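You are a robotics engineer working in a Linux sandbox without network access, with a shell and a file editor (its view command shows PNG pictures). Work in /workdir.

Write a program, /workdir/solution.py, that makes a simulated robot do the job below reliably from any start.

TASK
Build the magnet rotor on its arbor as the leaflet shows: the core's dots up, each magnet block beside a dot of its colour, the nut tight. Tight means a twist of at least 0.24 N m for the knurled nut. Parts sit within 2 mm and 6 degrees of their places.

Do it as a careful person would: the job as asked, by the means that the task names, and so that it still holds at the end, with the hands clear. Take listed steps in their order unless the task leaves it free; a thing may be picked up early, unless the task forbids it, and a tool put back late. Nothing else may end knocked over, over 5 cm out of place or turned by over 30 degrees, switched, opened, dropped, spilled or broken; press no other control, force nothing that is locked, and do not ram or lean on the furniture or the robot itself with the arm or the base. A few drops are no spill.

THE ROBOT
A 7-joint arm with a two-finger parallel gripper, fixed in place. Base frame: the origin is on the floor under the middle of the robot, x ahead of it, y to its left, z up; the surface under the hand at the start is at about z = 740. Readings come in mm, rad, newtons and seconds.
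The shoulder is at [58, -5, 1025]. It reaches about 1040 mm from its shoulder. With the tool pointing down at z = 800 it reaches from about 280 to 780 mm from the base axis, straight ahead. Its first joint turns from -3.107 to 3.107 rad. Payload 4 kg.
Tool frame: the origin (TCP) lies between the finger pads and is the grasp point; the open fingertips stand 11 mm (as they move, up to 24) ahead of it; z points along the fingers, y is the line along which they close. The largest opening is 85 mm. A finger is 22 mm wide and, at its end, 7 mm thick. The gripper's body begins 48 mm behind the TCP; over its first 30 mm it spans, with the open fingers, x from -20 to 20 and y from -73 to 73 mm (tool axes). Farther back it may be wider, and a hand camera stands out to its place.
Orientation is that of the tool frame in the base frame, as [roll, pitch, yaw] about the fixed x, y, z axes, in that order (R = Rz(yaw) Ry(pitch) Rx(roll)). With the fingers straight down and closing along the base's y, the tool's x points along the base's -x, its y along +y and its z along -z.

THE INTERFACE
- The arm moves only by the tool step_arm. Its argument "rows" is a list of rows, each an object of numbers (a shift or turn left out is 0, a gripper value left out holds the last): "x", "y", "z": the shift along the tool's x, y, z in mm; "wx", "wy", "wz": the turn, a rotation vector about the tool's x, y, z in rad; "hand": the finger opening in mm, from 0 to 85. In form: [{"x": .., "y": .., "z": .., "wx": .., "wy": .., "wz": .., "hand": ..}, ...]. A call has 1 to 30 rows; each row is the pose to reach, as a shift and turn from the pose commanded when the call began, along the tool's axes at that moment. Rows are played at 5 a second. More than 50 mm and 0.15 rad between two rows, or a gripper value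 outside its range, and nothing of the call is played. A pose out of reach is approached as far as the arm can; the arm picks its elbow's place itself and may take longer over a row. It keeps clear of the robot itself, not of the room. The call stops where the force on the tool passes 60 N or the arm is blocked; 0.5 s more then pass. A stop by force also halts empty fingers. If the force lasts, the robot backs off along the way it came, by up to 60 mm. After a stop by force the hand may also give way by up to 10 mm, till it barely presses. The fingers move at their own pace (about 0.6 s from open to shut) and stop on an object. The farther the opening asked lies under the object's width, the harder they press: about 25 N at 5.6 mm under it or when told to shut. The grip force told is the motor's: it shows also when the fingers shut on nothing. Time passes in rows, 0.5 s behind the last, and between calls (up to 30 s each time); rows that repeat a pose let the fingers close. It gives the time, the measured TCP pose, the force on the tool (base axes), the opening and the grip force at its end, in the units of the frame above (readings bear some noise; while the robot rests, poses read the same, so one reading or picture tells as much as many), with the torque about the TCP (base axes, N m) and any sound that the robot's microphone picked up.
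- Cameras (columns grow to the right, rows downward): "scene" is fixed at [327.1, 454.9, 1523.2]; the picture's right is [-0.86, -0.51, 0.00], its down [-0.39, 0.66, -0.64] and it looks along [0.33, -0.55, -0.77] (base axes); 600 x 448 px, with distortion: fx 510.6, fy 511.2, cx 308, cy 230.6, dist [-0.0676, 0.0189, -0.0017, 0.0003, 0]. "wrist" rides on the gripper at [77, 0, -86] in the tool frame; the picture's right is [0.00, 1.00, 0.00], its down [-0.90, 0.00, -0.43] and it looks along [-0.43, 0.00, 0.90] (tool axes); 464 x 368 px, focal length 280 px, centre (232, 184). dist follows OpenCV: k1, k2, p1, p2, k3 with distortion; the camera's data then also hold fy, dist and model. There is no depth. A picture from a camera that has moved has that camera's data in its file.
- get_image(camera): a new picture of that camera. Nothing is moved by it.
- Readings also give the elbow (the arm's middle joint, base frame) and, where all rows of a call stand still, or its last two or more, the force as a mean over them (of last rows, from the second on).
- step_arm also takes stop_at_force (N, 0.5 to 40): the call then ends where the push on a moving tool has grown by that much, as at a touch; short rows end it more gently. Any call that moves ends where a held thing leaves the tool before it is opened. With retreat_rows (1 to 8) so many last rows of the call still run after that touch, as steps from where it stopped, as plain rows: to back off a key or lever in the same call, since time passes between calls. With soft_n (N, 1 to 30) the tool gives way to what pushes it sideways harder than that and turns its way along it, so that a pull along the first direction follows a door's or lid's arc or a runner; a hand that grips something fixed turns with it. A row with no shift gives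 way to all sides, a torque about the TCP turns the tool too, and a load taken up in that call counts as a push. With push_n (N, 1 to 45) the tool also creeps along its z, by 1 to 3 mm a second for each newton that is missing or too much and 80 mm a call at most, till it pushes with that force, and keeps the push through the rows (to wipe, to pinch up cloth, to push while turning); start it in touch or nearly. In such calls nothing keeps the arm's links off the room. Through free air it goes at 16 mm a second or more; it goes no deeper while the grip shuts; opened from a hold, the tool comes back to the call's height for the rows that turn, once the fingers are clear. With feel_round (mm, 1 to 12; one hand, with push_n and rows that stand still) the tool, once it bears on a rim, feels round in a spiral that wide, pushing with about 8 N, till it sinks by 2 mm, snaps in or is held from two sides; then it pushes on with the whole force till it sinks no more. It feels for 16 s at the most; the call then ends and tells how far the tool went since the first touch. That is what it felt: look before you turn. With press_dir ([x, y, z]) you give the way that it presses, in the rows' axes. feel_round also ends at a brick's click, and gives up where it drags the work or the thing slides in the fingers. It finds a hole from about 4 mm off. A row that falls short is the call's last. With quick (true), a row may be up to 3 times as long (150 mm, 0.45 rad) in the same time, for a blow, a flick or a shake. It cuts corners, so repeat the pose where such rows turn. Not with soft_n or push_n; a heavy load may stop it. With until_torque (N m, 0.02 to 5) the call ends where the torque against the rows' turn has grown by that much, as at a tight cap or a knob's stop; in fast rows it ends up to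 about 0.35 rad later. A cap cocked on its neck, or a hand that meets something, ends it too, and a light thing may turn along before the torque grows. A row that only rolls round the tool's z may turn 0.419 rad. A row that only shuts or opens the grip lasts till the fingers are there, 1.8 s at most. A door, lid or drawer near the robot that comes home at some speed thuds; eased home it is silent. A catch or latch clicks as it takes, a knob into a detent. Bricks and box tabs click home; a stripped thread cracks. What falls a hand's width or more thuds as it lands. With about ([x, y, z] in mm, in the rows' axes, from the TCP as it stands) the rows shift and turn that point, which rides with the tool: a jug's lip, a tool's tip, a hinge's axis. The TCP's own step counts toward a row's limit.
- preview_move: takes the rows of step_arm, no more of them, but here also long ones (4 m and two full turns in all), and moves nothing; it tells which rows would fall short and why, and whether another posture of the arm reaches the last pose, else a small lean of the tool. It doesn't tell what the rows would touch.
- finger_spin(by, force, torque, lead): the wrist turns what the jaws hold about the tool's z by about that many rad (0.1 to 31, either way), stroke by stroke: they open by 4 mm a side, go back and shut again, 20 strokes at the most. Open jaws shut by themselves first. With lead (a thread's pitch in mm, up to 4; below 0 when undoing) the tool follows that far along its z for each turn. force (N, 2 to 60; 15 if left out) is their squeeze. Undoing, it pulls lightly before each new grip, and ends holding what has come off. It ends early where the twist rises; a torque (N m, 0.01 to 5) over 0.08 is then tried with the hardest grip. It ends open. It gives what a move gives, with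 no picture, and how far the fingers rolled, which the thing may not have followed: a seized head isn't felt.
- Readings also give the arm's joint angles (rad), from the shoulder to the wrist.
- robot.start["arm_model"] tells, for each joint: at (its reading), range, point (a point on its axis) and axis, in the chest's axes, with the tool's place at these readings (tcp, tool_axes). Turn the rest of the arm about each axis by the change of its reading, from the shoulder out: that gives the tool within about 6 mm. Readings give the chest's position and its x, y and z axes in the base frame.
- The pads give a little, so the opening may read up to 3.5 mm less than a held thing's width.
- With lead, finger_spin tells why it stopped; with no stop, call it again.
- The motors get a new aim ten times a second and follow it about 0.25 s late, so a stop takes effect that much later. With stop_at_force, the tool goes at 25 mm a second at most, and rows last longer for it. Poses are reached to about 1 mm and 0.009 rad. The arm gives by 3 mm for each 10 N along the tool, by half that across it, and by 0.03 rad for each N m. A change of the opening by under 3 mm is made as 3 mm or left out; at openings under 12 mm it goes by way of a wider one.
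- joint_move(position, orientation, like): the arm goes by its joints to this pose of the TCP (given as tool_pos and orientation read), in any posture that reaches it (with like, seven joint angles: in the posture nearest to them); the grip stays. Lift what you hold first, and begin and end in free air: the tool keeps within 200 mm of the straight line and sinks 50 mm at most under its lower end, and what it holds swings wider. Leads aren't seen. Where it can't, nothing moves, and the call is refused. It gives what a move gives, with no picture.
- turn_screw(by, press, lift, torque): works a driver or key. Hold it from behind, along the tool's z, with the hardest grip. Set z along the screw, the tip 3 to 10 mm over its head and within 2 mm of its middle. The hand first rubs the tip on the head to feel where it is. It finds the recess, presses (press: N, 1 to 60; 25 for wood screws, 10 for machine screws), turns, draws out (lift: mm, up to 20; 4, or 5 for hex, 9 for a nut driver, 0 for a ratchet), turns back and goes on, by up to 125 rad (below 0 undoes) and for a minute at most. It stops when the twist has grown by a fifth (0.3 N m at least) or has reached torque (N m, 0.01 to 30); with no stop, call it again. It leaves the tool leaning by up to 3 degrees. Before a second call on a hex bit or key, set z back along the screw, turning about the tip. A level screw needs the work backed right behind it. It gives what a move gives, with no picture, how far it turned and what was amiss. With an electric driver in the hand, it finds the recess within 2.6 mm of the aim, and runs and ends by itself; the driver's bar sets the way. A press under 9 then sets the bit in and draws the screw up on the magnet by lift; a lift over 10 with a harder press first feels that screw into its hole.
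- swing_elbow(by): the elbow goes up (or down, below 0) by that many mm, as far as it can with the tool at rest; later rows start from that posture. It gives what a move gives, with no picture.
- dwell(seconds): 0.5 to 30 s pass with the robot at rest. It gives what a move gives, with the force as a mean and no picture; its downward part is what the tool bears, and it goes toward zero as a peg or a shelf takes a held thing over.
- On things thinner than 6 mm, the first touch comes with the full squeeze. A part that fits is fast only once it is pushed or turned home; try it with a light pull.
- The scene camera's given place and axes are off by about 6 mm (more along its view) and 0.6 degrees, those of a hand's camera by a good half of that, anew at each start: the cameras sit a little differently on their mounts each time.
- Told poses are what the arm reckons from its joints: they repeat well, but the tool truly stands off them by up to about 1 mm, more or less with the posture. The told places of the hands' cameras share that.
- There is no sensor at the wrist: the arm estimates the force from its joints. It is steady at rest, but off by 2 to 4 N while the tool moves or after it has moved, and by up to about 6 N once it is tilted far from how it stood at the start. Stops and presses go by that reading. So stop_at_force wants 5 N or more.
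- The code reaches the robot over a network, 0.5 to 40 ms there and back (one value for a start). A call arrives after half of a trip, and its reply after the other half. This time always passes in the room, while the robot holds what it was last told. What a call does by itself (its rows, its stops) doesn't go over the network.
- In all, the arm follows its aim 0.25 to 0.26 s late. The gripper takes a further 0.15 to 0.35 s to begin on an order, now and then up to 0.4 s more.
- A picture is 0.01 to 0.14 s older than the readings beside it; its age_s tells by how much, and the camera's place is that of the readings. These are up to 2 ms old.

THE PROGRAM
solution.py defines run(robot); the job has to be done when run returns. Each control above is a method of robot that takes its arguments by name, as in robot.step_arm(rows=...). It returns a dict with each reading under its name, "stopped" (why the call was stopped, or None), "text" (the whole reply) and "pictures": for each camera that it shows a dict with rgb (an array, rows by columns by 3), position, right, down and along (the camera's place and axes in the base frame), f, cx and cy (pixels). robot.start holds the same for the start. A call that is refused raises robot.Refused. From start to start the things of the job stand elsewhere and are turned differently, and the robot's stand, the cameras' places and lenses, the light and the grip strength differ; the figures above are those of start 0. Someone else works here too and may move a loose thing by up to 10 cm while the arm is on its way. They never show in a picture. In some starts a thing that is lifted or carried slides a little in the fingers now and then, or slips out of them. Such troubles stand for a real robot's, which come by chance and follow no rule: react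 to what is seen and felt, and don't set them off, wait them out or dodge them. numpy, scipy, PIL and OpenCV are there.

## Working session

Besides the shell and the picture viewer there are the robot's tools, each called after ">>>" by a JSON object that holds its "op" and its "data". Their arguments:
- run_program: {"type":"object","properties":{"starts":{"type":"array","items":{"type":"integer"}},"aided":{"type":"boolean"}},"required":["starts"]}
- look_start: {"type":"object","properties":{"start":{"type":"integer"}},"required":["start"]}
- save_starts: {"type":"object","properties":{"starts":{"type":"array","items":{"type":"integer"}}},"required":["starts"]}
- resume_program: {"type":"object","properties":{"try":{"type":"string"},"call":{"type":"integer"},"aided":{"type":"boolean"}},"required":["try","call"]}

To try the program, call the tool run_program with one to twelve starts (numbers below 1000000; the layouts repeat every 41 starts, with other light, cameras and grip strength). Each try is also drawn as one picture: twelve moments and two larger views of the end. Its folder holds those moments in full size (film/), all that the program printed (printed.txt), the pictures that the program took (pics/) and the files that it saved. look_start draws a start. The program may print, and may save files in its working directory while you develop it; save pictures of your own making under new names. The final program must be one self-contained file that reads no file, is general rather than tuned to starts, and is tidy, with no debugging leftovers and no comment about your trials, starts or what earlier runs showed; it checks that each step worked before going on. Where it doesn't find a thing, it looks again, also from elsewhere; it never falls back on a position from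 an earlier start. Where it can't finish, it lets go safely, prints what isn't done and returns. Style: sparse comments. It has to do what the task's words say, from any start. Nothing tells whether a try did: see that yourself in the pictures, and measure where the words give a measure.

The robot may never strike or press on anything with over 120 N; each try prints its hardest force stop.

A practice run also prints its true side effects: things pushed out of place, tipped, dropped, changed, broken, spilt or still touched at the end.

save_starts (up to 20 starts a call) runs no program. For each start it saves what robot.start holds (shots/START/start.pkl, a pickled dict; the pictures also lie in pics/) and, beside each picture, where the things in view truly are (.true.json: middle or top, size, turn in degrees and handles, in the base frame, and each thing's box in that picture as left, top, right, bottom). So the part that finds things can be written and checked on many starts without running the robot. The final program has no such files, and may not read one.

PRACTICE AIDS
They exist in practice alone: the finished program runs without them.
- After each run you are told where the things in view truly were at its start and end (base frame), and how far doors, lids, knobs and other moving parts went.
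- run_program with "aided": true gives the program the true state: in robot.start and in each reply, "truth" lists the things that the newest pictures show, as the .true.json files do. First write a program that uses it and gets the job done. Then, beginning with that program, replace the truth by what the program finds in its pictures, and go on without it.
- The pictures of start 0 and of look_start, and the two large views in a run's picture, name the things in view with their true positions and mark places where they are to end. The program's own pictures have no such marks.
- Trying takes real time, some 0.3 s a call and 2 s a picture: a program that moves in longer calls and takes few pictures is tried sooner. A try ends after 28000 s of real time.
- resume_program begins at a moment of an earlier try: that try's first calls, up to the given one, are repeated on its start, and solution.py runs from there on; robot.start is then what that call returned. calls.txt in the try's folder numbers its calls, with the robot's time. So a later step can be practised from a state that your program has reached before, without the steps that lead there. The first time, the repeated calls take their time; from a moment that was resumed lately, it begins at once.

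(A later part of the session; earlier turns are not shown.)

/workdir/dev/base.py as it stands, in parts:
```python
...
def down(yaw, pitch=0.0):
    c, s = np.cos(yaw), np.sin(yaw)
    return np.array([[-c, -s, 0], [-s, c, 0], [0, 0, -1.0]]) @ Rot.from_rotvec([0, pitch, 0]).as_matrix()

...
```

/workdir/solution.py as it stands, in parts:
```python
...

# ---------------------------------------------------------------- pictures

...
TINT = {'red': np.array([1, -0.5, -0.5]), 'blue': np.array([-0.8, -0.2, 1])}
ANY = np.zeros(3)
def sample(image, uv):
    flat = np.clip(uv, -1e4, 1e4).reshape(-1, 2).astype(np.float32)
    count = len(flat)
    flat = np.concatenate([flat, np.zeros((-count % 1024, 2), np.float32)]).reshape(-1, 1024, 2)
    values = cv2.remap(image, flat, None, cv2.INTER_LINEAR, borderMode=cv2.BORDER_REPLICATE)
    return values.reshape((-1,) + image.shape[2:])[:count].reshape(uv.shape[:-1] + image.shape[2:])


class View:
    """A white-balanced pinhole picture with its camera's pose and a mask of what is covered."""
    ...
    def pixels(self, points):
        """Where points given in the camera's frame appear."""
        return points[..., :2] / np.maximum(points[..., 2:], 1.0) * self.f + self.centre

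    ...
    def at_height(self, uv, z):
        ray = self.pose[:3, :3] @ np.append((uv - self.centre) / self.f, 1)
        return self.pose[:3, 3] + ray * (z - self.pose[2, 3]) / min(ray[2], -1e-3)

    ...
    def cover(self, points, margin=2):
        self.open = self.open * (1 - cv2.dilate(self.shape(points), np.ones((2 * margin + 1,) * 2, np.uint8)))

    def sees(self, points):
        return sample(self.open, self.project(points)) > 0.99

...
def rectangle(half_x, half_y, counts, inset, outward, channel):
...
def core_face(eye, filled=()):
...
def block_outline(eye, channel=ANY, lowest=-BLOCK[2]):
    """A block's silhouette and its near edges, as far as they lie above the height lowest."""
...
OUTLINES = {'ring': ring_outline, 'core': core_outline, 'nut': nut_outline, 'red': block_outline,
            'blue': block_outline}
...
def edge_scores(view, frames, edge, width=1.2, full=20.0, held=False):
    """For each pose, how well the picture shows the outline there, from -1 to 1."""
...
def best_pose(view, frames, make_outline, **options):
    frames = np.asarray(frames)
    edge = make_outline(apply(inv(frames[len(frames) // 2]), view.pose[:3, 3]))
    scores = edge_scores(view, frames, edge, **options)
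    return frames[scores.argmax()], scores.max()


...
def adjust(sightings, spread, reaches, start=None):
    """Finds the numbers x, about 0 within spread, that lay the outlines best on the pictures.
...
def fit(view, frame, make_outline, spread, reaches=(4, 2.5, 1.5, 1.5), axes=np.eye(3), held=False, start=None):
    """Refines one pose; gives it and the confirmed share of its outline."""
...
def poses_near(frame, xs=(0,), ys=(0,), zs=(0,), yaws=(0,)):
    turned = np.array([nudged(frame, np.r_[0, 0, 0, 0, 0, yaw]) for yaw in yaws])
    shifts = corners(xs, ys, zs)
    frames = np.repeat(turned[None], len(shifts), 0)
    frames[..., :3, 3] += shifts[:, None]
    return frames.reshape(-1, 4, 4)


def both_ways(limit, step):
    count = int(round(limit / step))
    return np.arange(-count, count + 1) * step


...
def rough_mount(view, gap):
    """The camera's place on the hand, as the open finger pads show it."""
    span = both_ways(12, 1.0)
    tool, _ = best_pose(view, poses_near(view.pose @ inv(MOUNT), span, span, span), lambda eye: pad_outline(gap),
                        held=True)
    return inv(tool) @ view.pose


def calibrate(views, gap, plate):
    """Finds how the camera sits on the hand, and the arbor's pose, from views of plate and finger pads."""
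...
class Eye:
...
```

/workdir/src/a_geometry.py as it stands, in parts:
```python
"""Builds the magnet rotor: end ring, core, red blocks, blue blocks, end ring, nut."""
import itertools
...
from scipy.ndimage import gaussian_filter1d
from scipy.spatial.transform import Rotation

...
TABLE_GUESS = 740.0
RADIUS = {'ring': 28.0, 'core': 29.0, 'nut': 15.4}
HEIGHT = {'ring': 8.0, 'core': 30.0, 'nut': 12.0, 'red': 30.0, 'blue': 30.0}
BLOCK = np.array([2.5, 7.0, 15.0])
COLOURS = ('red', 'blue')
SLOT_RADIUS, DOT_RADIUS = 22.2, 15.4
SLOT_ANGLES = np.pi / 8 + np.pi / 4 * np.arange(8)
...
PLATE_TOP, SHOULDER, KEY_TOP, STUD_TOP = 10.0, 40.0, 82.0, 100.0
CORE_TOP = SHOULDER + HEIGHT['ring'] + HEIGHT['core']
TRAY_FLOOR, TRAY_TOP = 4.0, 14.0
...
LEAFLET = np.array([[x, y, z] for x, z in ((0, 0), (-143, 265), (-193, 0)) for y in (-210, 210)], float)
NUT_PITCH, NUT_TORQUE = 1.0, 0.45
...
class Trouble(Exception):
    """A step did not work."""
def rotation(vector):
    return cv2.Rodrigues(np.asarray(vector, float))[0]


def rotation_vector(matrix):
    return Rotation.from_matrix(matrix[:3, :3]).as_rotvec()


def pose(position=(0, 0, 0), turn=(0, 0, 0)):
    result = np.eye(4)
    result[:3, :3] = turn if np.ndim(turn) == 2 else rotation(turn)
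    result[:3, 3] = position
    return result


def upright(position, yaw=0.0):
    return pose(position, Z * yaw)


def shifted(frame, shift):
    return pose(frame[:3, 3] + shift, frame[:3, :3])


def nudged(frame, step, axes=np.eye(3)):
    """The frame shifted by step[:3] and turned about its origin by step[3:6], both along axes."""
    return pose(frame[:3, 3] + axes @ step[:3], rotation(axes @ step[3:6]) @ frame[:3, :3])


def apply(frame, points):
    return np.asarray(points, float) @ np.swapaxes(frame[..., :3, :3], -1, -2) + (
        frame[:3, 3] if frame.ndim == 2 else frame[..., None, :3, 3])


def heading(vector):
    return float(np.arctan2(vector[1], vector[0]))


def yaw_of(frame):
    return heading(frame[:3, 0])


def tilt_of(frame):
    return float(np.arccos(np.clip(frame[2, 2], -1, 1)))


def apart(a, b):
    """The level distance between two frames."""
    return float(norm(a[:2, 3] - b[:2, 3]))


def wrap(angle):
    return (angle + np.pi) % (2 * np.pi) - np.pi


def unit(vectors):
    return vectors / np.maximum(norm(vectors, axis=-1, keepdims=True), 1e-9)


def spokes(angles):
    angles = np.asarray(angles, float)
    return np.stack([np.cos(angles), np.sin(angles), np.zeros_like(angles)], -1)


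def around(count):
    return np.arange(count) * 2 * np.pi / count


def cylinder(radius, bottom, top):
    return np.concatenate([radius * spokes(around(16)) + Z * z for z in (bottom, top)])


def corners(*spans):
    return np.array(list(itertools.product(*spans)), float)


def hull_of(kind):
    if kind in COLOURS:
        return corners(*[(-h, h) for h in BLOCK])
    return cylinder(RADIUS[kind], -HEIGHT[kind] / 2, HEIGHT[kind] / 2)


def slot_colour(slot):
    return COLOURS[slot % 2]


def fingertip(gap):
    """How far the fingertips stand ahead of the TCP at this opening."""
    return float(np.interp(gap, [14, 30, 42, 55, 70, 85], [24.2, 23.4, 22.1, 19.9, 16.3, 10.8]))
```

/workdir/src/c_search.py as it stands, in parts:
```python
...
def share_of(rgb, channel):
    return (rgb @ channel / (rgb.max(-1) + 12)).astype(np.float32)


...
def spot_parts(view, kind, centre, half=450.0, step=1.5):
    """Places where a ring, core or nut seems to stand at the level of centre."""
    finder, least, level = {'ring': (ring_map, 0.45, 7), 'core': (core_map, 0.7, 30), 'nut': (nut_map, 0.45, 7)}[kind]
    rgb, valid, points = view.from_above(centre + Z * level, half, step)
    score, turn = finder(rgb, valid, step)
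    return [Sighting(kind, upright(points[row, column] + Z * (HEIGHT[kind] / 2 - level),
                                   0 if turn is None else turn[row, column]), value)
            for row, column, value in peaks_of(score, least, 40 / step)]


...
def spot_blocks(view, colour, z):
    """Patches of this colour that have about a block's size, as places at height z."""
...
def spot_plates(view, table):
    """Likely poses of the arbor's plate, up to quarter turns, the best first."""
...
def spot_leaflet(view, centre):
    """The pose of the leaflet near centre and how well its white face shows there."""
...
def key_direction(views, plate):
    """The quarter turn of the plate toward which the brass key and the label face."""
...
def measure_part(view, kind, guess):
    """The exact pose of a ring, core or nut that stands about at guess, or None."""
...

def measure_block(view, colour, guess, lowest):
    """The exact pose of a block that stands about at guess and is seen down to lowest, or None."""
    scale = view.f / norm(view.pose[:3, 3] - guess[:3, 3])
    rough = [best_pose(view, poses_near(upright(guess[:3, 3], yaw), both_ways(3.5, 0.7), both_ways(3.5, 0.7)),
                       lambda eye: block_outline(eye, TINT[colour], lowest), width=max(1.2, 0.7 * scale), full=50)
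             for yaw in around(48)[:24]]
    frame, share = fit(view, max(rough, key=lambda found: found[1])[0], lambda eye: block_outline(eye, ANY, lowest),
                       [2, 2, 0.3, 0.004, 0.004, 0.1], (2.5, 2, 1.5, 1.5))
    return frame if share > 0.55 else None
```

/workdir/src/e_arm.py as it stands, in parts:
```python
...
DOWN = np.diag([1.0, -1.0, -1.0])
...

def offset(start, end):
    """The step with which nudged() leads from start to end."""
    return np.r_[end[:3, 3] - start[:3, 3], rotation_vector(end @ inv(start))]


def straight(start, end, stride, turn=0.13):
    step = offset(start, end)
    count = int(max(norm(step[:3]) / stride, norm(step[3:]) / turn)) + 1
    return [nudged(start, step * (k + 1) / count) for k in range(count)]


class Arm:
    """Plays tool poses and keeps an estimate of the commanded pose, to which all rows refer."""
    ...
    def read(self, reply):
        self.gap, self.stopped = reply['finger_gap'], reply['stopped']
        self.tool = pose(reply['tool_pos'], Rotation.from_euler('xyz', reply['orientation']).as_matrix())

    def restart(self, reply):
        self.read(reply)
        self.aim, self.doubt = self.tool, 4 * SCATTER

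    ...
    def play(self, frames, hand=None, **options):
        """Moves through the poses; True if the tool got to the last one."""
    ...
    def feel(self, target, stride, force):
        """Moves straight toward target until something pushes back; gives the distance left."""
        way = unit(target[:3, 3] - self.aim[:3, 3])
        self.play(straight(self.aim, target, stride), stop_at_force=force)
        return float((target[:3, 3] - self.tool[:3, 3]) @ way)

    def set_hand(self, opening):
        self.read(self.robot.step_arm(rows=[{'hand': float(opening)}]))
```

```bash
cd /workdir; df -h . | tail -1; python3 --version; python3 - <<'E'
s=open('src/a_geometry.py').read()
s=s.replace("from scipy.spatial.transform","from scipy.spatial import ConvexHull\nfrom scipy.spatial.transform")
s=s.replace("HEIGHT = {","WIDTH = {'ring': 55.0, 'core': 58.0, 'nut': 31.0, 'red': 14.0, 'blue': 14.0}\nHEIGHT = {")
s=s.replace("def apply(frame, points):",'''def offset(start, end):
    """The step with which nudged() leads from start to end."""
    return np.r_[end[:3, 3] - start[:3, 3], rotation_vector(end @ inv(start))]


def apply(frame, points):''')
open('src/a_geometry.py','w').write(s)
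s=open('src/e_arm.py').read()
s=s[:s.index('def offset')]+s[s.index('def straight'):]
s=s.replace("self.gap, self.stopped = reply['finger_gap'], reply['stopped']","self.gap, self.stopped, self.roll = reply['finger_gap'], reply['stopped'], reply['joint angles'][6]")
open('src/e_arm.py','w').write(s)
E
cat > src/f_reach.py <<'E'


# ---------------------------------------------------------------- where the hand can go

ROLL_LIMIT = 2.4
TRAVEL_HEIGHT = 52.0


def tool_pose(position, yaw, lean=(0, 0, 0)):
    """A tool that points down, with its camera toward yaw, then leant by a rotation vector."""
    return pose(position, rotation(lean) @ rotation(Z * yaw) @ DOWN)


def hand_spheres(gap):
    tip, half = fingertip(gap), gap / 2
    spheres = [(85, 0, -98, 27), (-48, 0, -130, 28), (62, 28, -160, 28), (62, -28, -160, 28), (0, 0, -90, 40)]
    spheres += [(0, 0, z, 48) for z in (-140, -195, -250)]
    for s in (1, -1):
        spheres += [(x, s * (half + 3.6), tip - back, 3.6) for x in (-7.4, 0, 7.4) for back in (3.6, 13)]
        spheres += [(x, s * (half + 8), tip - 27, 8) for x in (-5, 5)]
        spheres += [(0, s * (half + 13), tip - 44, 15), (0, s * (0.4 * half + 36), -58, 22)]
    return np.array(spheres, float)


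def solid(points):
    return np.unique(ConvexHull(points).equations.round(5), axis=0)


def distance_to(solids, points):
    return np.min([(points @ planes[:, :3].T + planes[:, 3]).max(-1) for planes in solids], 0)


class Reach:
    """The arm with its elbow up."""

    def __init__(self, start):
        model = start['arm_model']
        base, shoulder, _, elbow, _, wrist, _ = np.array(model['point'])
        self.shoulder = np.add(start['chest position'], [base[0], base[1], shoulder[2]])
        self.upper, self.fore, self.hand = norm(np.diff([shoulder, elbow, wrist, model['tcp']], axis=0), axis=1)

    def bearing(self, point):
        return heading(point[:2] - self.shoulder[:2])

    def posture(self, frames):
        """For each tool pose: whether it is in easy reach, the wrist's roll, and points along the arm."""
        axis, side = frames[:, :3, 2], frames[:, :3, 0]
        wrist = frames[:, :3, 3] - self.hand * axis
        span = norm(wrist - self.shoulder, axis=1, keepdims=True)
        ahead = (wrist - self.shoulder) / span
        along = (self.upper ** 2 - self.fore ** 2 + span ** 2) / (2 * span)
        elbow = self.shoulder + along * ahead + np.sqrt(np.maximum(self.upper ** 2 - along ** 2, 0)) * unit(
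            Z - ahead * ahead[:, 2:])
        forearm = unit(wrist - elbow)
        bend = np.arccos(np.clip(np.sum(forearm * axis, 1), -1, 1))
        roll = np.arctan2(np.sum(np.cross(side, forearm) * axis, 1), np.sum(side * forearm, 1))
        fine = ((span[:, 0] > 290) & (span[:, 0] < self.upper + self.fore - 15) & (bend > 0.2) & (bend < 1.92))
        links = [self.shoulder + share * (elbow - self.shoulder) for share in (0.5, 0.67, 0.83)]
        links += [elbow + share * (wrist - elbow) for share in np.linspace(0, 1, 6)]
        return fine, roll, np.stack(links, 1)

    def leant(self, frame, pivot=None):
        """The pose leant outward about pivot, just enough to be in reach."""
        pivot = frame[:3, 3] if pivot is None else pivot
        axis = np.cross(spokes(self.bearing(pivot)), Z)
        frames = np.array([pose(pivot, axis * lean) @ shifted(frame, -pivot) for lean in np.arange(0, 1, 0.025)])
        return frames[self.posture(frames)[0].argmax()]

    def split(self, frame, roll=0.0):
        """Position, lean and yaw of a tool pose; the yaw is wound as near as can be to this wrist roll."""
        up = -frame[:3, 2]
        lean = unit(np.cross(Z, up)) * np.arccos(np.clip(up[2], -1, 1))
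        near = self.bearing(frame[:3, 3]) + roll
        return np.r_[frame[:3, 3], lean, near + wrap(yaw_of(rotation(-lean) @ frame[:3, :3]) - near)]

    def through(self, stations, stride):
        """Tool poses along stations given as split() gives them."""
        frames = []
        for a, b in zip(stations, stations[1:]):
            size = max(norm((b - a)[:3]) / stride, (norm((b - a)[3:6]) + abs(b[6] - a[6])) / 0.13)
            if size > 0.01:
                frames += [tool_pose(p[:3], p[6], p[3:6]) for p in np.linspace(a, b, int(size) + 2)[1:]]
        return frames
E
cat > src/g_bench.py <<'E'


# ---------------------------------------------------------------- what stands on the bench

class Thing:
    """A loose part; it is sure once the hand's camera has measured it."""

    def __init__(self, kind, frame, sure=True):
        self.kind, self.pose, self.sure = kind, frame, sure


class Bench:
    def __init__(self, start):
        self.reach = Reach(start)
        self.plate = self.leaflet = None
        self.things, self.pockets = [], []

    @property
    def table(self):
        return TABLE_GUESS if self.plate is None else self.plate[2, 3]

    def on_arbor(self, height):
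        return self.plate @ upright(Z * height)

    def arbor_bodies(self):
        if self.plate is None:
            return []
        return [apply(self.plate, corners((-56, 56), (-56, 56), (0, PLATE_TOP + 6))),
                apply(self.plate, np.r_[cylinder(30, 0, KEY_TOP + 5), cylinder(16, 0, STUD_TOP + 2)])]

    def leaflet_bodies(self):
        return [] if self.leaflet is None else [apply(self.leaflet, LEAFLET)]

    def tray_bodies(self):
        rim = corners((-27, 27), (-34, 34), np.array([0, TRAY_TOP]) - TRAY_FLOOR - BLOCK[2])
        return [np.concatenate([apply(pocket, rim) for pocket in self.pockets])] if self.pockets else []

    def solids(self, skip=None, arbor=True):
        bodies = [apply(thing.pose, hull_of(thing.kind)) for thing in self.things if thing.sure and thing is not skip]
        bodies += self.leaflet_bodies() + self.tray_bodies() + self.arbor_bodies() * arbor
        return [solid(body) for body in bodies] or [np.array([[0, 0, 1, -self.table]])]

    def clearance(self, frames, gap, solids, load=()):
        """For each tool pose, how far hand, arm and load stay from the solids."""
        spheres = np.r_[hand_spheres(gap), np.c_[np.reshape(load, (-1, 3)), np.zeros(len(load))]]
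        links = self.reach.posture(frames)[2]
        centres = np.concatenate([apply(frames, spheres[:, :3]), links], 1)
        radii = np.r_[spheres[:, 3], np.full(links.shape[1], 50)]
        over_table = np.where(radii > 10, centres[..., 2] - self.table, np.inf)
        return (np.minimum(distance_to(solids, centres), over_table) - radii).min(1)

    def strain(self, frames, gap, solids, load=(), rises=(0,)):
        """A cost for each tool pose, also when raised; infinite where it is out of reach or touches something."""
        cost = np.zeros(len(frames))
        for rise in rises:
            raised = pose(Z * rise) @ frames
            fine, roll, _ = self.reach.posture(raised)
            fine &= np.abs(roll) < ROLL_LIMIT
            room = np.zeros(len(frames))
            room[fine] = self.clearance(raised[fine], gap, solids, load)
            cost = np.maximum(cost, np.where(room > 2, np.maximum(25 - room, 0) ** 2 / 40 + (roll / 2) ** 4, np.inf))
        return cost

    def lookout(self, point, distance, gap, yaw, spread=np.pi):
        """A free pose, with about this yaw, from which the hand points at point."""
        solids = self.solids()
        turns = both_ways(spread, 0.25)
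        for extra in (0, 40, 100, 180):
            frames = np.array([self.reach.leant(tool_pose(point + Z * (distance + extra), yaw + turn), point)
                               for turn in turns])
            cost = 3 * self.strain(frames, gap, solids) + np.abs(turns)
            if cost.min() < 12:
                return frames[cost.argmin()]
        raise Trouble('there is no free place to look from')

    def route(self, start, end, roll, gap, load=()):
        """Tool poses from start to end: straight up, across as low as is safe, and straight down."""
        reach, solids = self.reach, self.solids()
        first, last = reach.split(start, roll), reach.split(end)
        span = norm((last - first)[:2])
        if span < 8 and norm((last - first)[3:]) < 0.15:
            return straight(start, end, 30)
        lowest = np.r_[np.reshape(load, (-1, 3)), [[0, 0, fingertip(gap) + 3]]][:, 2].max()
        floor = self.table + TRAVEL_HEIGHT + lowest

        def station(values, z):
            frame = reach.leant(tool_pose([*values[:2], z], values[6], values[3:6]))
            return reach.split(frame, values[6] - reach.bearing(values))

        best, best_room = None, 4
        detours = [np.zeros(3)] + list(130 * spokes(around(6)))
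        for detour, climb in itertools.product(detours, (0, 30, 60, 100, 150, 220, 300)):
            low = max(floor + climb, first[2])
            high = max(low, last[2])
            via = first + (last - first) * max(0.5, 1 - 110 / max(span, 1))
            via[:3] += detour
            across = [station(first, low), station(via, low), station(via, high), station(last, high)]
            frames = np.array([tool_pose(across[0][:3], across[0][6], across[0][3:6])] + reach.through(across, 15))
            room = self.clearance(frames, gap, solids, load)
            wanted = min(18, room[0] - 1 if low == first[2] else 18, room[-1] - 1 if high == last[2] else 18)
            if room.min() > best_room or room.min() >= max(wanted, 2):
                best, best_room = [first, *across, last], room.min()
                if best_room >= wanted:
                    break
        if best is None:
            raise Trouble('there is no free way for the hand')
        return reach.through(best[:2], 15) + reach.through(best[1:], 30 if len(load) else 42)

    def free_places(self):
        """Places on the table, among the things that are known to stand on it, and the room round each."""
        feet = self.arbor_bodies() + self.leaflet_bodies() + self.tray_bodies()
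        feet = np.concatenate(feet + [apply(thing.pose, hull_of(thing.kind)) for thing in self.things if thing.sure])
        places = self.plate[:3, 3] + corners(both_ways(300, 20), both_ways(300, 20), [0])
        border = ConvexHull(feet[:, :2]).equations
        outside = (places[:, :2] @ border[:, :2].T + border[:, 2]).max(1)
        room = np.minimum(distance_to(self.solids(), places + 2 * Z), 70) - np.maximum(outside, 0)
        return places[(room > 35) & (outside < 30)], room[(room > 35) & (outside < 30)]

    def hide_fixtures(self, view):
        for body in self.arbor_bodies() + self.leaflet_bodies():
            view.cover(body)

    def block_in(self, view, colour, place):
        """The pose of a block that stands about at place, in the tray or on the table, or None."""
        for pocket in self.pockets:
            if apart(pocket, place) < 6:
                return measure_block(view, colour, pocket, TRAY_TOP - TRAY_FLOOR - BLOCK[2] + 3, turn=0.002)
        level = self.table + BLOCK[2] + (0 if self.pockets else TRAY_FLOOR)
        return measure_block(view, colour, upright([*place[:2, 3], level]), -2)

    def note(self, view, kinds=('ring', 'core', 'nut') + COLOURS):
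        """Brings the list of loose things up to date with what this view shows; gives those in it."""
        self.hide_fixtures(view)
        centre = view.at_height(view.centre, self.table)
        half = min(1.3 * norm(centre - view.pose[:3, 3]), 420)
        seen = []
        for kind in kinds:
            if kind in COLOURS:
                frames = [self.block_in(view, kind, spot.pose) for spot in spot_blocks(view, kind, self.table + 22)]
            else:
                frames = [measure_part(view, kind, spot.pose) for spot in spot_parts(view, kind, centre, half)]
            seen += [Thing(kind, frame) for frame in frames if frame is not None]
        self.things = seen + [old for old in self.things if old.kind not in kinds or not (
            view.sees(apply(old.pose, 1.3 * hull_of(old.kind))).all()
            or any(new.kind == old.kind and apart(new.pose, old.pose) < WIDTH[old.kind] * 0.8 for new in seen))]
        return seen

    def note_tray(self):
        """Takes the rows of standing blocks for the tray's pockets."""
        blocks = [thing for thing in self.things if thing.sure and thing.kind in COLOURS]
        yaw = np.angle(sum(np.exp(2j * yaw_of(block.pose)) for block in blocks)) / 2
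        rows = [(a, b, (inv(upright(a.pose[:3, 3], yaw)) @ b.pose)[:2, 3]) for a, b in itertools.permutations(blocks, 2)]
        rows = [(a, b, way) for a, b, way in rows if a.kind == b.kind and 30 < way[1] < 200
                and abs(way[0]) < 2 + 0.06 * way[1]]
        if len(rows) >= 4:
            yaw -= np.median([way[0] / way[1] for _, _, way in rows])
            for block in blocks:
                if any(block in row[:2] for row in rows):
                    block.pose = upright(block.pose[:3, 3], yaw)
                    self.pockets.append(block.pose)

    def hint(self, view):
        """Adds the places where the scene camera seems to show loose parts."""
        self.hide_fixtures(view)
        spots = [spot for kind in RADIUS for spot in spot_parts(view, kind, self.plate[:3, 3], 600)[:3]]
        spots += [spot for colour in COLOURS for spot in spot_blocks(view, colour, self.table + 20)]
        self.things += [Thing(spot.kind, spot.pose, False) for spot in spots
                        if apart(spot.pose, self.plate) < 600 and not any(
                            thing.kind == spot.kind and apart(thing.pose, spot.pose) < 25 for thing in self.things)]
E
python3 - <<'E'
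s=open('/workdir/src/c_search.py').read()
old=s[s.index('def measure_block'):]
new='''def measure_block(view, colour, guess, lowest, turn=None):
    """The exact pose of a block that stands about at guess and is seen down to lowest, or None."""
    scale = view.f / norm(view.pose[:3, 3] - guess[:3, 3])
    rough = [best_pose(view, poses_near(guess, both_ways(3.5, 0.7), both_ways(3.5, 0.7), yaws=[yaw]),
                       lambda eye: block_outline(eye, TINT[colour], lowest), width=max(1.2, 0.7 * scale), full=50)
             for yaw in ([0] if turn else around(48)[:24])]
    frame, score = max(rough, key=lambda found: found[1])
    frame, share = fit(view, frame, lambda eye: block_outline(eye, ANY, lowest),
                       [2, 2, 0.2, 0.004, 0.004, turn or 0.1], (2.5, 2, 1.5, 1.5))
    return frame if share > 0.55 and score > 0.25 else None


def measure_on_shaft(view, kind, plate):
    """The pose of a ring, core or nut that sits on the arbor at any height, or None."""
    shape = {'ring': plain_ring_outline, 'core': core_face, 'nut': nut_outline}[kind]
    heights = np.arange(SHOULDER + HEIGHT[kind] / 2 - 2, STUD_TOP + HEIGHT[kind] / 2 + 2, 0.7)
    yaws = both_ways(np.pi / 4, 0.05) if kind == 'core' else [0]
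    frame, _ = best_pose(view, poses_near(plate, zs=heights, yaws=yaws), shape, width=1.5)
    frame, share = fit(view, frame, shape, [0.3, 0.3, 2, 0.01, 0.01, 0.05 * (kind == 'core')], (3, 2, 1.5, 1.5))
    return frame if share > 0.55 else None


def slot_pose(core, slot):
    """The pose of a block that sits in this slot."""
    return core @ upright(SLOT_RADIUS * spokes(SLOT_ANGLES[slot]), SLOT_ANGLES[slot])


def block_level(view, core, slot):
    """How far the block in this slot stands above the core's face; None if the slot is empty."""
    frames = poses_near(slot_pose(core, slot) @ upright(BLOCK[2] * Z), zs=np.arange(-1, 30, 0.5))
    tint = TINT[slot_colour(slot)]
    inside = corners((-1.2, 0, 1.2), np.linspace(-5, 5, 5), [0])
    filled = share_of(sample(view.rgb, view.pixels(apply(inv(view.pose) @ frames, inside))), tint).mean(1) > 0.2
    scores = edge_scores(view, frames, rectangle(2.1, 6.6, (4, 8), 1, -1, tint), 1.0, 60) * filled
    return float(frames[scores.argmax(), 2, 3] - core[2, 3] - BLOCK[2]) if scores.max() > 0.25 else None


def measure_held(view, kind, grip):
    """The pose in the tool's frame of a part that was gripped at grip and may have slid, or None."""
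    shape = OUTLINES[kind] if kind in RADIUS else lambda eye: block_outline(eye, TINT[kind])
    spread = [1.5, 0.3, 1.5, 0.006, 0.01, 0.03] if kind in RADIUS else [0.6, 0.2, 0.1, 0.006, 0.015, 0.01]
    frame, share = fit(view, view.tool @ grip, shape, spread, (4, 2.5, 1.5, 1.5), view.tool[:3, :3], held=True)
    return inv(view.tool) @ frame if share > 0.55 else None
'''
s=s.replace(old,new).replace("'core': (core_map, 0.7, 30)","'core': (core_map, 0.85, 30)").replace("'nut': (nut_map, 0.45, 7)","'nut': (nut_map, 0.7, 7)")
open('/workdir/src/c_search.py','w').write(s)
E
cat > src/h_job.py <<'E'


# ---------------------------------------------------------------- handling the parts

STEPS = ([('ring', SHOULDER + 4), ('core', CORE_TOP - 15)] + [('red', CORE_TOP - 15)] * 4
         + [('blue', CORE_TOP - 15)] * 4 + [('ring', CORE_TOP + 4), ('nut', CORE_TOP + 14)])
NAMES = {'ring': 'end ring', 'core': 'core', 'nut': 'nut', 'red': 'red block', 'blue': 'blue block'}


def opening_for(kind):
    return WIDTH[kind] + (12 if kind in COLOURS else 16)


def grasp_of(thing, yaw, pitch):
    """The tool pose that takes an upright part; the pitch is about the line along which the fingers close."""
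    turn = rotation(Z * yaw) @ DOWN @ rotation(Y * pitch)
    slope = turn[2, 0]
    pad = np.array([np.clip(-35 * slope, -7, 7) * (thing.kind in RADIUS), 0, fingertip(WIDTH[thing.kind])])
    above_foot = {'ring': 2, 'nut': 2, 'core': 12}.get(thing.kind, 20.5) + (11 - abs(pad[0])) * abs(slope)
    return pose(thing.pose[:3, 3] + Z * (above_foot - HEIGHT[thing.kind] / 2) - turn @ pad, turn)


class Job:
    def __init__(self, robot):
        self.robot, self.arm, self.eye, self.bench = robot, Arm(robot), Eye(), Bench(robot.start)
        self.held = self.grip = self.core = None
        self.scene_shift = np.zeros(3)
        self.filled = set()

    # -- moving and looking

    def load(self):
        return apply(self.grip, hull_of(self.held)) if self.held else ()

    def check_hold(self):
        if self.held and abs(self.arm.gap - WIDTH[self.held]) > 4.5:
            kind, self.held = self.held, None
            self.bench.things.append(Thing(kind, upright([*self.arm.tool[:2, 3], self.bench.table]), False))
            raise Trouble(f'the {NAMES[kind]} left the fingers')

    def expect(self, arrived):
        self.check_hold()
        if not arrived:
            raise Trouble(f'the arm did not get there ({self.arm.stopped or "out of reach"})')

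    def move(self, target, stride=30):
        self.expect(self.arm.move(target, stride))

    def travel(self, target, hand=None):
        arm = self.arm
        frames = self.bench.route(arm.aim, target, arm.roll, max(arm.gap, hand or 0), self.load())
        self.expect(arm.play(frames, hand))

    def rise(self, height):
        """Draws the hand straight up till its fingertips and load are this far above the table."""
        lowest = apply(self.arm.aim, np.r_[np.reshape(self.load(), (-1, 3)), [Z * fingertip(self.arm.gap)]])[:, 2].min()
        if lowest < self.bench.table + height - 2:
            self.move(self.bench.reach.leant(shifted(self.arm.aim, Z * (self.bench.table + height - lowest))), 10)

    def look(self):
        picture = self.robot.get_image(camera='wrist')['pictures']['wrist']
        view = self.eye.view(picture, self.arm.tool, self.arm.gap)
        if self.held:
            view.cover(apply(view.tool, self.load()))
        return view

    def look_at(self, point, distance, yaw=None, hand=None):
        yaw = yaw_of(self.arm.aim) if yaw is None else yaw
        self.travel(self.bench.lookout(point, distance, max(self.arm.gap, hand or 0), yaw), hand)
        return self.look()

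    def scene(self):
        view = View(self.robot.get_image(camera='scene')['pictures']['scene'])
        view.pose = shifted(view.pose, self.scene_shift)
        return view

    # -- finding the arbor and the parts

    def stand_ready(self, bearing):
        """Brings the arm, high above the table, into its elbow-up posture with the wrist unwound."""
        level = self.bench.table + 390
        self.move(shifted(self.arm.aim, Z * max(level - self.arm.aim[2, 3], 2)))
        place = [*(self.bench.reach.shoulder + 430 * spokes(bearing))[:2], level]
        self.arm.restart(self.robot.joint_move(position=[float(v) for v in place], orientation=[np.pi, 0.0, bearing],
                                               like=[bearing, 0.4, 0.0, 1.2, 0.0, 1.5, 0.0]))

    def find_arbor(self):
        """Gives the rough pose of the arbor's plate as the hand's camera sees it."""
        bench = self.bench
        scene = View(self.robot.start['pictures']['scene'])
        spots = spot_plates(scene, bench.table)[:4]
        for spot in spots:
            leaflet, score = spot_leaflet(scene, spot.pose[:3, 3])
            bench.leaflet = leaflet if score > 0.6 else None
            self.stand_ready(bench.reach.bearing(spot.pose[:3, 3]))
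            found = spot_plates(self.look_at(spot.pose[:3, 3], 230, hand=85), bench.table)
            if found and found[0].score > 0.6:
                if apart(found[0].pose, spot.pose) < 50:
                    self.scene_shift = found[0].pose[:3, 3] - spot.pose[:3, 3]
                return found[0].pose
        raise Trouble('the arbor was not found')

    def survey(self):
        bench, arm, eye = self.bench, self.arm, self.eye
        eye.mount = rough_mount(eye.view(self.robot.start['pictures']['wrist'], arm.tool, arm.gap), arm.gap)
        bench.plate = self.find_arbor()
        if bench.leaflet is not None:
            bench.leaflet = shifted(bench.leaflet, self.scene_shift)
        centre, ahead = bench.plate[:3, 3], bench.reach.bearing(bench.plate[:3, 3])
        views = [self.look_at(centre + aside * spokes(ahead + turn + np.pi / 2), distance, ahead + turn)
                 for turn, distance, aside in ((-2.1, 220, 0), (-0.9, 150, 30), (0.6, 150, -30), (2.1, 220, 0))]
        eye.mount, plate, shares = calibrate(views, arm.gap, bench.plate)
        if np.median(shares) < 0.6:
            raise Trouble('the arbor could not be measured')
        for view in views:
            view.pose = view.tool @ eye.mount
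        bench.plate = upright(plate[:3, 3], yaw_of(key_direction(views, plate)))
        if bench.leaflet is not None:
            bench.leaflet = measure_leaflet(views, upright([*bench.leaflet[:2, 3], bench.table], yaw_of(bench.leaflet)))
        for view in views:
            bench.note(view)
        bench.hint(self.scene())
        blocks = [thing.pose[:3, 3] for thing in bench.things if thing.kind in COLOURS]
        if blocks:
            bench.note(self.look_at(np.median(blocks, 0), 120, ahead))
            bench.note_tray()

    def sweep(self, kind):
        """Looks over the bench round the arbor till a part of this kind shows."""
        centre = self.bench.plate[:3, 3]
        for radius, count in ((170, 5), (360, 9)):
            for point in centre + radius * spokes(around(count)):
                try:
                    view = self.look_at(point, 230, self.bench.reach.bearing(point), 85)
                except Trouble:
                    continue
                if any(thing.kind == kind for thing in self.bench.note(view)):
                    return

    def find(self, kind):
        """A loose part of this kind that the hand's camera has measured."""
        bench = self.bench
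        for search in (lambda: None, lambda: bench.hint(self.scene()), lambda: self.sweep(kind)):
            search()
            while True:
                known = [thing for thing in bench.things if thing.kind == kind]
                if not known:
                    break
                thing = min(known, key=lambda t: (not t.sure, apart(t.pose, bench.plate)))
                if thing.sure:
                    return thing
                bench.things.remove(thing)
                try:
                    bench.note(self.look_at(thing.pose[:3, 3], 150, hand=85))
                except Trouble:
                    continue
        raise Trouble(f'no {NAMES[kind]} was found')

    # -- picking up and setting down

    def goals(self, kind, height):
        """The poses in which a part of this kind can go into the rotor."""
        if kind in COLOURS:
            return np.array([slot_pose(self.core, slot) @ upright((0, 0, 0), turn) for slot in range(8)
                             if slot_colour(slot) == kind and slot not in self.filled for turn in around(2)])
        return poses_near(self.bench.on_arbor(height), yaws=around(12) if kind == 'nut' else [0])

    def plan_grasp(self, thing, goals):
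        """The best grasp, and whether it leads to a goal without setting the part down on the way."""
        bench, kind = self.bench, thing.kind
        yaws = yaw_of(thing.pose) + around(2 if kind in COLOURS else 36)
        options = corners(yaws, both_ways(0.8, 0.04))
        grasps = np.array([grasp_of(thing, *option) for option in options])
        cost = bench.strain(grasps, opening_for(kind), bench.solids(thing), rises=(0, 18, 36))
        cost += 20 * np.abs(options[:, 1]) + (kind == 'ring') * 2 * np.abs(np.sin(options[:, 0] - yaws[0]))
        direct = np.full(len(grasps), np.inf)
        solids = bench.solids(thing, arbor=False)
        for k in np.flatnonzero(np.isfinite(cost) & (np.abs(options[:, 1]) < (0.21 if kind in COLOURS else 0.01))):
            places = goals @ inv(thing.pose) @ grasps[k]
            direct[k] = cost[k] + bench.strain(places, opening_for(kind), solids, rises=(0, 65)).min()
        if np.isfinite(direct.min()):
            return grasps[direct.argmin()], True
        if np.isfinite(cost.min()):
            return grasps[cost.argmin()], False
        bench.things.remove(thing)
        raise Trouble(f'the fingers cannot get at the {NAMES[kind]}')

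    def measure(self, view, thing):
        """The thing's pose if the view shows it about where it was, or None."""
        if thing.kind in COLOURS:
            return self.bench.block_in(view, thing.kind, thing.pose)
        return measure_part(view, thing.kind, thing.pose)

    def pick(self, kind, goals):
        """Takes a part; tells whether this grasp leads to a goal."""
        bench, arm = self.bench, self.arm
        for _ in range(5):
            thing = self.find(kind)
            grasp, direct = self.plan_grasp(thing, goals)
            above = shifted(grasp, Z * max(30, bench.table + TRAVEL_HEIGHT + 27 - grasp[2, 3]))
            self.travel(bench.reach.leant(above), opening_for(kind))
            view = self.look()
            frame = self.measure(view, thing)
            if frame is not None:
                break
            bench.things.remove(thing)
            bench.note(self.look_at(thing.pose[:3, 3], 170, hand=85))
        else:
            raise Trouble(f'the {NAMES[kind]} was not where it had been seen')
        turn = wrap(2 * (yaw_of(frame) - yaw_of(thing.pose))) / 2 * (kind in COLOURS)
        grasp = upright(frame[:3, 3], turn) @ shifted(grasp, -thing.pose[:3, 3])
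        thing.pose = frame
        self.move(shifted(grasp, Z * (32 if kind == 'core' else 24)))
        if arm.feel(grasp, 5, 9) > 1.5:
            thing.sure = False
            raise Trouble(f'the fingers met something beside the {NAMES[kind]}')
        view = self.look()
        frame = self.measure(view, thing)
        if frame is None or apart(frame, thing.pose) > 3:
            thing.sure = False
            raise Trouble(f'the {NAMES[kind]} has been moved')
        arm.set_hand(0)
        bench.things.remove(thing)
        self.held, self.grip = kind, inv(arm.tool) @ frame
        self.grip[1, 3] = 0
        self.check_hold()
        self.move(shifted(arm.aim, Z * 16), 5)
        return direct

    def release(self, opening):
        self.arm.set_hand(opening)
        self.held = None

    def set_down(self):
        """Stands the held part on a free place from which it can be taken with the hand upright."""
        bench, arm, kind = self.bench, self.arm, self.held
        places, room = bench.free_places()
        level = np.array([tool_pose(place + Z * 75, bench.reach.bearing(place)) for place in places])
        order = np.argsort(norm(places - arm.tool[:3, 3], axis=1) / 10 - room + 1e4 * ~bench.reach.posture(level)[0])
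        goals = np.array([upright(place + Z * HEIGHT[kind] / 2, yaw) for place in places[order[:30]]
                          for yaw in around(16)])
        tools = goals @ inv(self.grip)
        cost = bench.strain(tools, opening_for(kind), bench.solids(), self.load(), (0, 60)) + np.arange(len(goals)) / 100
        if not np.isfinite(cost.min()):
            raise Trouble(f'there is no place to set the {NAMES[kind]} down')
        goal, tool = goals[cost.argmin()], tools[cost.argmin()]
        self.travel(shifted(tool, Z * 20))
        if arm.feel(shifted(tool, -Z * 8), 2, 6) < 1:
            self.check_hold()
            raise Trouble('there is no table under the hand')
        self.release(opening_for(kind))
        bench.things.append(Thing(kind, goal))
        self.rise(TRAVEL_HEIGHT)

    def fetch(self, kind, goals):
        for _ in range(4):
            if self.pick(kind, goals):
                return
            self.set_down()
        raise Trouble(f'the {NAMES[kind]} cannot be brought to the arbor')

    # -- building

    def best_goal(self, goals):
        tools = goals @ inv(self.grip)
        cost = self.bench.strain(tools, opening_for(self.held), self.bench.solids(arbor=False), rises=(0, 40))
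        return int(cost.argmin())

    def measure_grip(self, view):
        grip = measure_held(view, self.held, self.grip)
        if grip is None:
            raise Trouble(f'the {NAMES[self.held]} has slid in the fingers')
        return grip

    def slide_on(self, goal):
        """Lowers the held ring or core over the shaft and its key, down to goal."""
        kind, arm = self.held, self.arm
        over = self.bench.table + STUD_TOP + HEIGHT[kind] / 2 - goal[2, 3]
        self.travel(shifted(goal @ inv(self.grip), Z * (over + 12)))
        for twist in (0, 0.035, -0.035, 0.07, -0.07):
            self.grip = self.measure_grip(self.look())
            seat = goal @ upright((0, 0, 0), twist) @ inv(self.grip)
            self.move(shifted(seat, Z * (over + 4)))
            left = arm.feel(shifted(seat, -Z * 4), 3, 11) - 4
            self.check_hold()
            if left < 2.2:
                self.release(opening_for(kind))
                return
            self.move(shifted(seat, Z * (over + 12)), 6)
        raise Trouble(f'the {NAMES[kind]} does not go over the key')

    def look_at_rotor(self):
        self.rise(STUD_TOP + 12)
        view = self.look_at(self.bench.on_arbor(CORE_TOP)[:3, 3] - 12 * self.arm.aim[:3, 0], 85)
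        view.cover(apply(self.bench.plate, cylinder(7, CORE_TOP + 20, STUD_TOP)), 1)
        return view

    def measure_core(self, view):
        view.cover(apply(self.bench.plate, cylinder(7.5, CORE_TOP, STUD_TOP)), 1)
        core, share = fit(view, self.core, lambda eye: core_face(eye, self.filled),
                          [0.5, 0.5, 0.05, 0, 0, 0.03], (3, 2, 1.5, 1.5))
        if share < 0.5:
            raise Trouble('the core could not be measured')
        return core

    def insert_block(self, goals):
        kind, arm = self.held, self.arm
        goal = goals[self.best_goal(goals)]
        slot = min(range(8), key=lambda k: apart(slot_pose(self.core, k), goal))
        within = inv(self.core) @ goal
        entry = shifted(goal @ inv(self.grip), Z * HEIGHT[kind])
        over = shifted(entry, Z * 38 - 6 * entry[:3, 0] - (goal - self.core)[:3, 3])
        for _ in range(3):
            self.travel(over)
            view = self.look()
            grip, self.core = self.measure_grip(view), self.measure_core(view)
            goal = self.core @ within
            foot = apply(goal, BLOCK[2] * Z)
            entry = goal @ inv(self.grip)
            entry = shifted(entry, foot - apply(entry @ grip, -BLOCK[2] * Z))
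            self.expect(arm.play(straight(arm.aim, shifted(entry, Z * 26), 15)
                                 + straight(shifted(entry, Z * 26), shifted(entry, Z * 4), 6)))
            depth = 17 - arm.feel(shifted(entry, -Z * 17), 2, 9)
            self.check_hold()
            if depth < 7:
                arm.restart(self.robot.step_arm(rows=[{}] * 3, push_n=9, feel_round=3))
                self.check_hold()
                depth = entry[2, 3] - arm.tool[2, 3]
            if depth > 7:
                self.release(WIDTH[kind] + 8)
                return
            self.rise(STUD_TOP + 8)
        raise Trouble(f'the {NAMES[kind]} does not go into its slot')

    def screw_on(self, goals):
        arm = self.arm
        goal = goals[self.best_goal(goals)]
        over = self.bench.table + STUD_TOP + HEIGHT['nut'] / 2 - goal[2, 3]
        self.travel(shifted(goal @ inv(self.grip), Z * (over + 14)))
        self.grip = self.measure_grip(self.look())
        seat = tool_pose((0, 0, 0), yaw_of(arm.aim))
        seat = shifted(seat, goal[:3, 3] - apply(seat, self.grip[:3, 3]))
        self.move(shifted(seat, Z * (over + 4)))
        arm.feel(seat, 1.5, 7)
        self.check_hold()
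        self.held = None
        for _ in range(7):
            arm.restart(self.robot.finger_spin(by=25, force=15, torque=NUT_TORQUE, lead=NUT_PITCH))
            if arm.stopped:
                return
        raise Trouble('the nut does not get tight')

    def is_in(self, kind, height):
        """Looks whether the rotor has got this part."""
        view = self.look_at_rotor()
        if kind in COLOURS:
            self.core = self.measure_core(view)
            levels = {slot: block_level(view, self.core, slot) for slot in range(8)
                      if slot_colour(slot) == kind and slot not in self.filled}
            flush = {slot for slot, level in levels.items() if level is not None and level < 1.8}
            self.filled |= flush
            return bool(flush)
        frame = measure_on_shaft(view, kind, self.bench.plate)
        if frame is None or abs(frame[2, 3] - self.bench.table - height) > 1.8:
            return False
        if kind == 'core':
            self.core = upright(frame[:3, 3], yaw_of(frame))
        return True

    def build(self, kind, height):
        problem = None
        for _ in range(5):
            try:
                goals = self.goals(kind, height)
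                self.fetch(kind, goals)
                if kind in COLOURS:
                    self.insert_block(goals)
                elif kind == 'nut':
                    self.screw_on(goals)
                else:
                    self.slide_on(goals[0])
                problem = f'the {NAMES[kind]} does not sit in its place'
            except Trouble as trouble:
                problem = trouble
                self.let_go()
            if self.is_in(kind, height):
                return
        raise Trouble(problem)

    def let_go(self):
        """Leaves the hand empty and above the things."""
        near_arbor = self.bench.plate is not None and apart(self.arm.tool, self.bench.plate) < 70
        if not self.held and self.arm.gap < 8:
            self.arm.set_hand(20)
        self.rise(STUD_TOP + 12 if near_arbor else TRAVEL_HEIGHT)
        if self.held:
            self.set_down()


def run(robot):
    job, steps = Job(robot), list(STEPS)
    try:
        job.survey()
        while steps:
            job.build(*steps[0])
            steps.pop(0)
        print('The rotor is built and its nut is tight.')
    except (Trouble, robot.Refused) as trouble:
        print(f'Stopped: {trouble}. Not done: {", ".join(NAMES[kind] for kind, _ in steps)}.')
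E
cat >> src/c_search.py <<'E'


def measure_leaflet(views, guess):
    step, _ = adjust(lambda x: [(view, inv(view.pose) @ nudged(guess, x), leaflet_outline, False) for view in views],
                     [12, 12, 1e-3, 1e-4, 1e-4, 0.04], (16, 10, 6, 3, 2))
    return nudged(guess, step)
E
cat > dev/hook.py <<'E'


# ================= development hook (not part of the solution)
import pickle as _pk, time as _tm, traceback as _tb, builtins as _bi
np.set_printoptions(suppress=True, precision=2, linewidth=200)
class _Rec:
    def __init__(s, r):
        s.r, s.log, s.start, s.Refused, s.t, s.truth = r, [], r.start, r.Refused, 0, {}
        s.log.append(('start', {}, s.pack(r.start)))
    def pack(s, o):
        o = dict(o)
        if o.get('pictures'):
            o['pictures'] = {c: dict(p, rgb=cv2.imencode('.png', np.asarray(p['rgb']))[1]) for c, p in o['pictures'].items()}
        return o
    def __getattr__(s, n):
        def f(**k):
            try: o = getattr(s.r, n)(**k)
            except s.Refused as e:
                print('REFUSED', n, e); s.log.append((n, k, str(e))); raise
            s.log.append((n, k, s.pack(o))); s.t = o.get('t', s.t); s.last = o
            if o.get('stopped') and 'as much as was asked' not in o['stopped']: print(f'   #{len(s.log)-1} {n} STOP', o['stopped'][:160], o['tool_pos'], o['finger_gap'])
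            snd = {a: b for a, b in o.items() if 'sound' in a or 'heard' in a}
            if snd: print(f'   #{len(s.log)-1} SOUND', snd)
            return o
        return f
def _fmt(v):
    if isinstance(v, np.ndarray) and v.shape == (4, 4): return f'<{v[:3,3].round(1)} y{np.degrees(yaw_of(v)):.1f} t{np.degrees(min(tilt_of(v), np.pi-tilt_of(v))):.1f}>'
    if isinstance(v, np.ndarray): return str(v.round(1)) if v.size < 8 else f'[{len(v)}]'
    if isinstance(v, Thing): return f'{v.kind}{"" if v.sure else "?"}{_fmt(v.pose)}'
    if isinstance(v, (list, tuple)): return '(' + ' '.join(map(_fmt, v)) + ')' if len(v) < 14 else f'[{len(v)}]'
    if isinstance(v, float): return f'{v:.2f}'
    if isinstance(v, (View, Job, Arm, Bench)) or callable(v): return ''
    return str(v)
_R = [None]
def _trace(owner, name, enter=False, args=True):
    f = owner[name] if isinstance(owner, dict) else getattr(owner, name)
    def g(*a, **k):
        tag = lambda: f'#{len(_R[0].log)-1} {_R[0].t:.0f}s {name} ' + (' '.join(filter(None, map(_fmt, a))) if args else '')
        if enter: print('==', tag())
        try: r = f(*a, **k)
        except Trouble as e:
            if not getattr(e, 'told', 0): e.told = 1; print('!!', tag(), 'TROUBLE', e)
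            raise
        if not enter: print('  ', tag(), '->', _fmt(r))
        return r
    if isinstance(owner, dict): owner[name] = g
    else: setattr(owner, name, g)
for _n in ('build', 'set_down', 'sweep', 'let_go', 'survey'): _trace(Job, _n, True)
for _n in ('plan_grasp', 'is_in', 'find_arbor'): _trace(Job, _n)
for _n in ('measure', 'measure_grip', 'measure_core'): _trace(Job, _n, args=False)
_trace(Arm, 'feel', args=False)
for _n in ('calibrate', 'measure_leaflet', 'measure_on_shaft'): _trace(globals(), _n, args=False)
_run = run
def run(robot):
    _R[0] = r = _Rec(robot); t = _tm.process_time()
    try: _run(r)
    except Exception: print(_tb.format_exc())
    print('cpu', round(_tm.process_time() - t), 'calls', len(r.log), 'pics', sum(l[0] == 'get_image' for l in r.log))
    if not getattr(robot, 'offline', 0): _pk.dump(r.log, open('log.pkl', 'wb'))
E
cat > mk.sh <<'E'
#!/bin/bash
cd /workdir
if [ "$1" = final ]; then cat src/*.py > solution.py; else cat src/*.py dev/hook.py $1 > solution.py; fi
python3 -c "import ast;ast.parse(open('/workdir/solution.py').read())"; python3 -m pyflakes solution.py 2>/dev/null | head
E
chmod +x mk.sh; ./mk.sh
cat > dev/replay.py <<'E'
import sys,glob,pickle
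exec(compile(''.join(open(f).read() for f in sorted(glob.glob('/workdir/src/*.py'))+['/workdir/dev/hook.py']),'/workdir/solution.py','exec'))
class End(BaseException): pass
def unpack(o):
    o=dict(o)
    if o.get('pictures'): o['pictures']={c:dict(p,rgb=cv2.imdecode(p['rgb'],1)) for c,p in o['pictures'].items()}
    return o
def loadlog(n): return pickle.load(open(glob.glob(f'/workdir/runs/{int(n):03d}_*/log.pkl')[0],'rb'))
class Replay:
    offline=1
    class Refused(Exception): pass
    def __init__(s,n,stop=1e9): s.log=loadlog(n); s.start=unpack(s.log[0][2]); s.i=0; s.stop=stop
    def __getattr__(s,n):
        def f(**k):
            s.i+=1
            if s.i>=len(s.log) or s.i>s.stop or s.log[s.i][0]!=n: raise End(f'{s.i} {n}')
            if isinstance(s.log[s.i][2],str): raise s.Refused(s.log[s.i][2])
            return unpack(s.log[s.i][2])
        return f
if __name__=='__main__':
    try: run(Replay(sys.argv[1],int(sys.argv[2]) if len(sys.argv)>2 else 1e9))
    except End as e: print('END',e)
E
```

```text
/dev/vda        252G  1.6G   80G   2% /
Python 3.13.15
```

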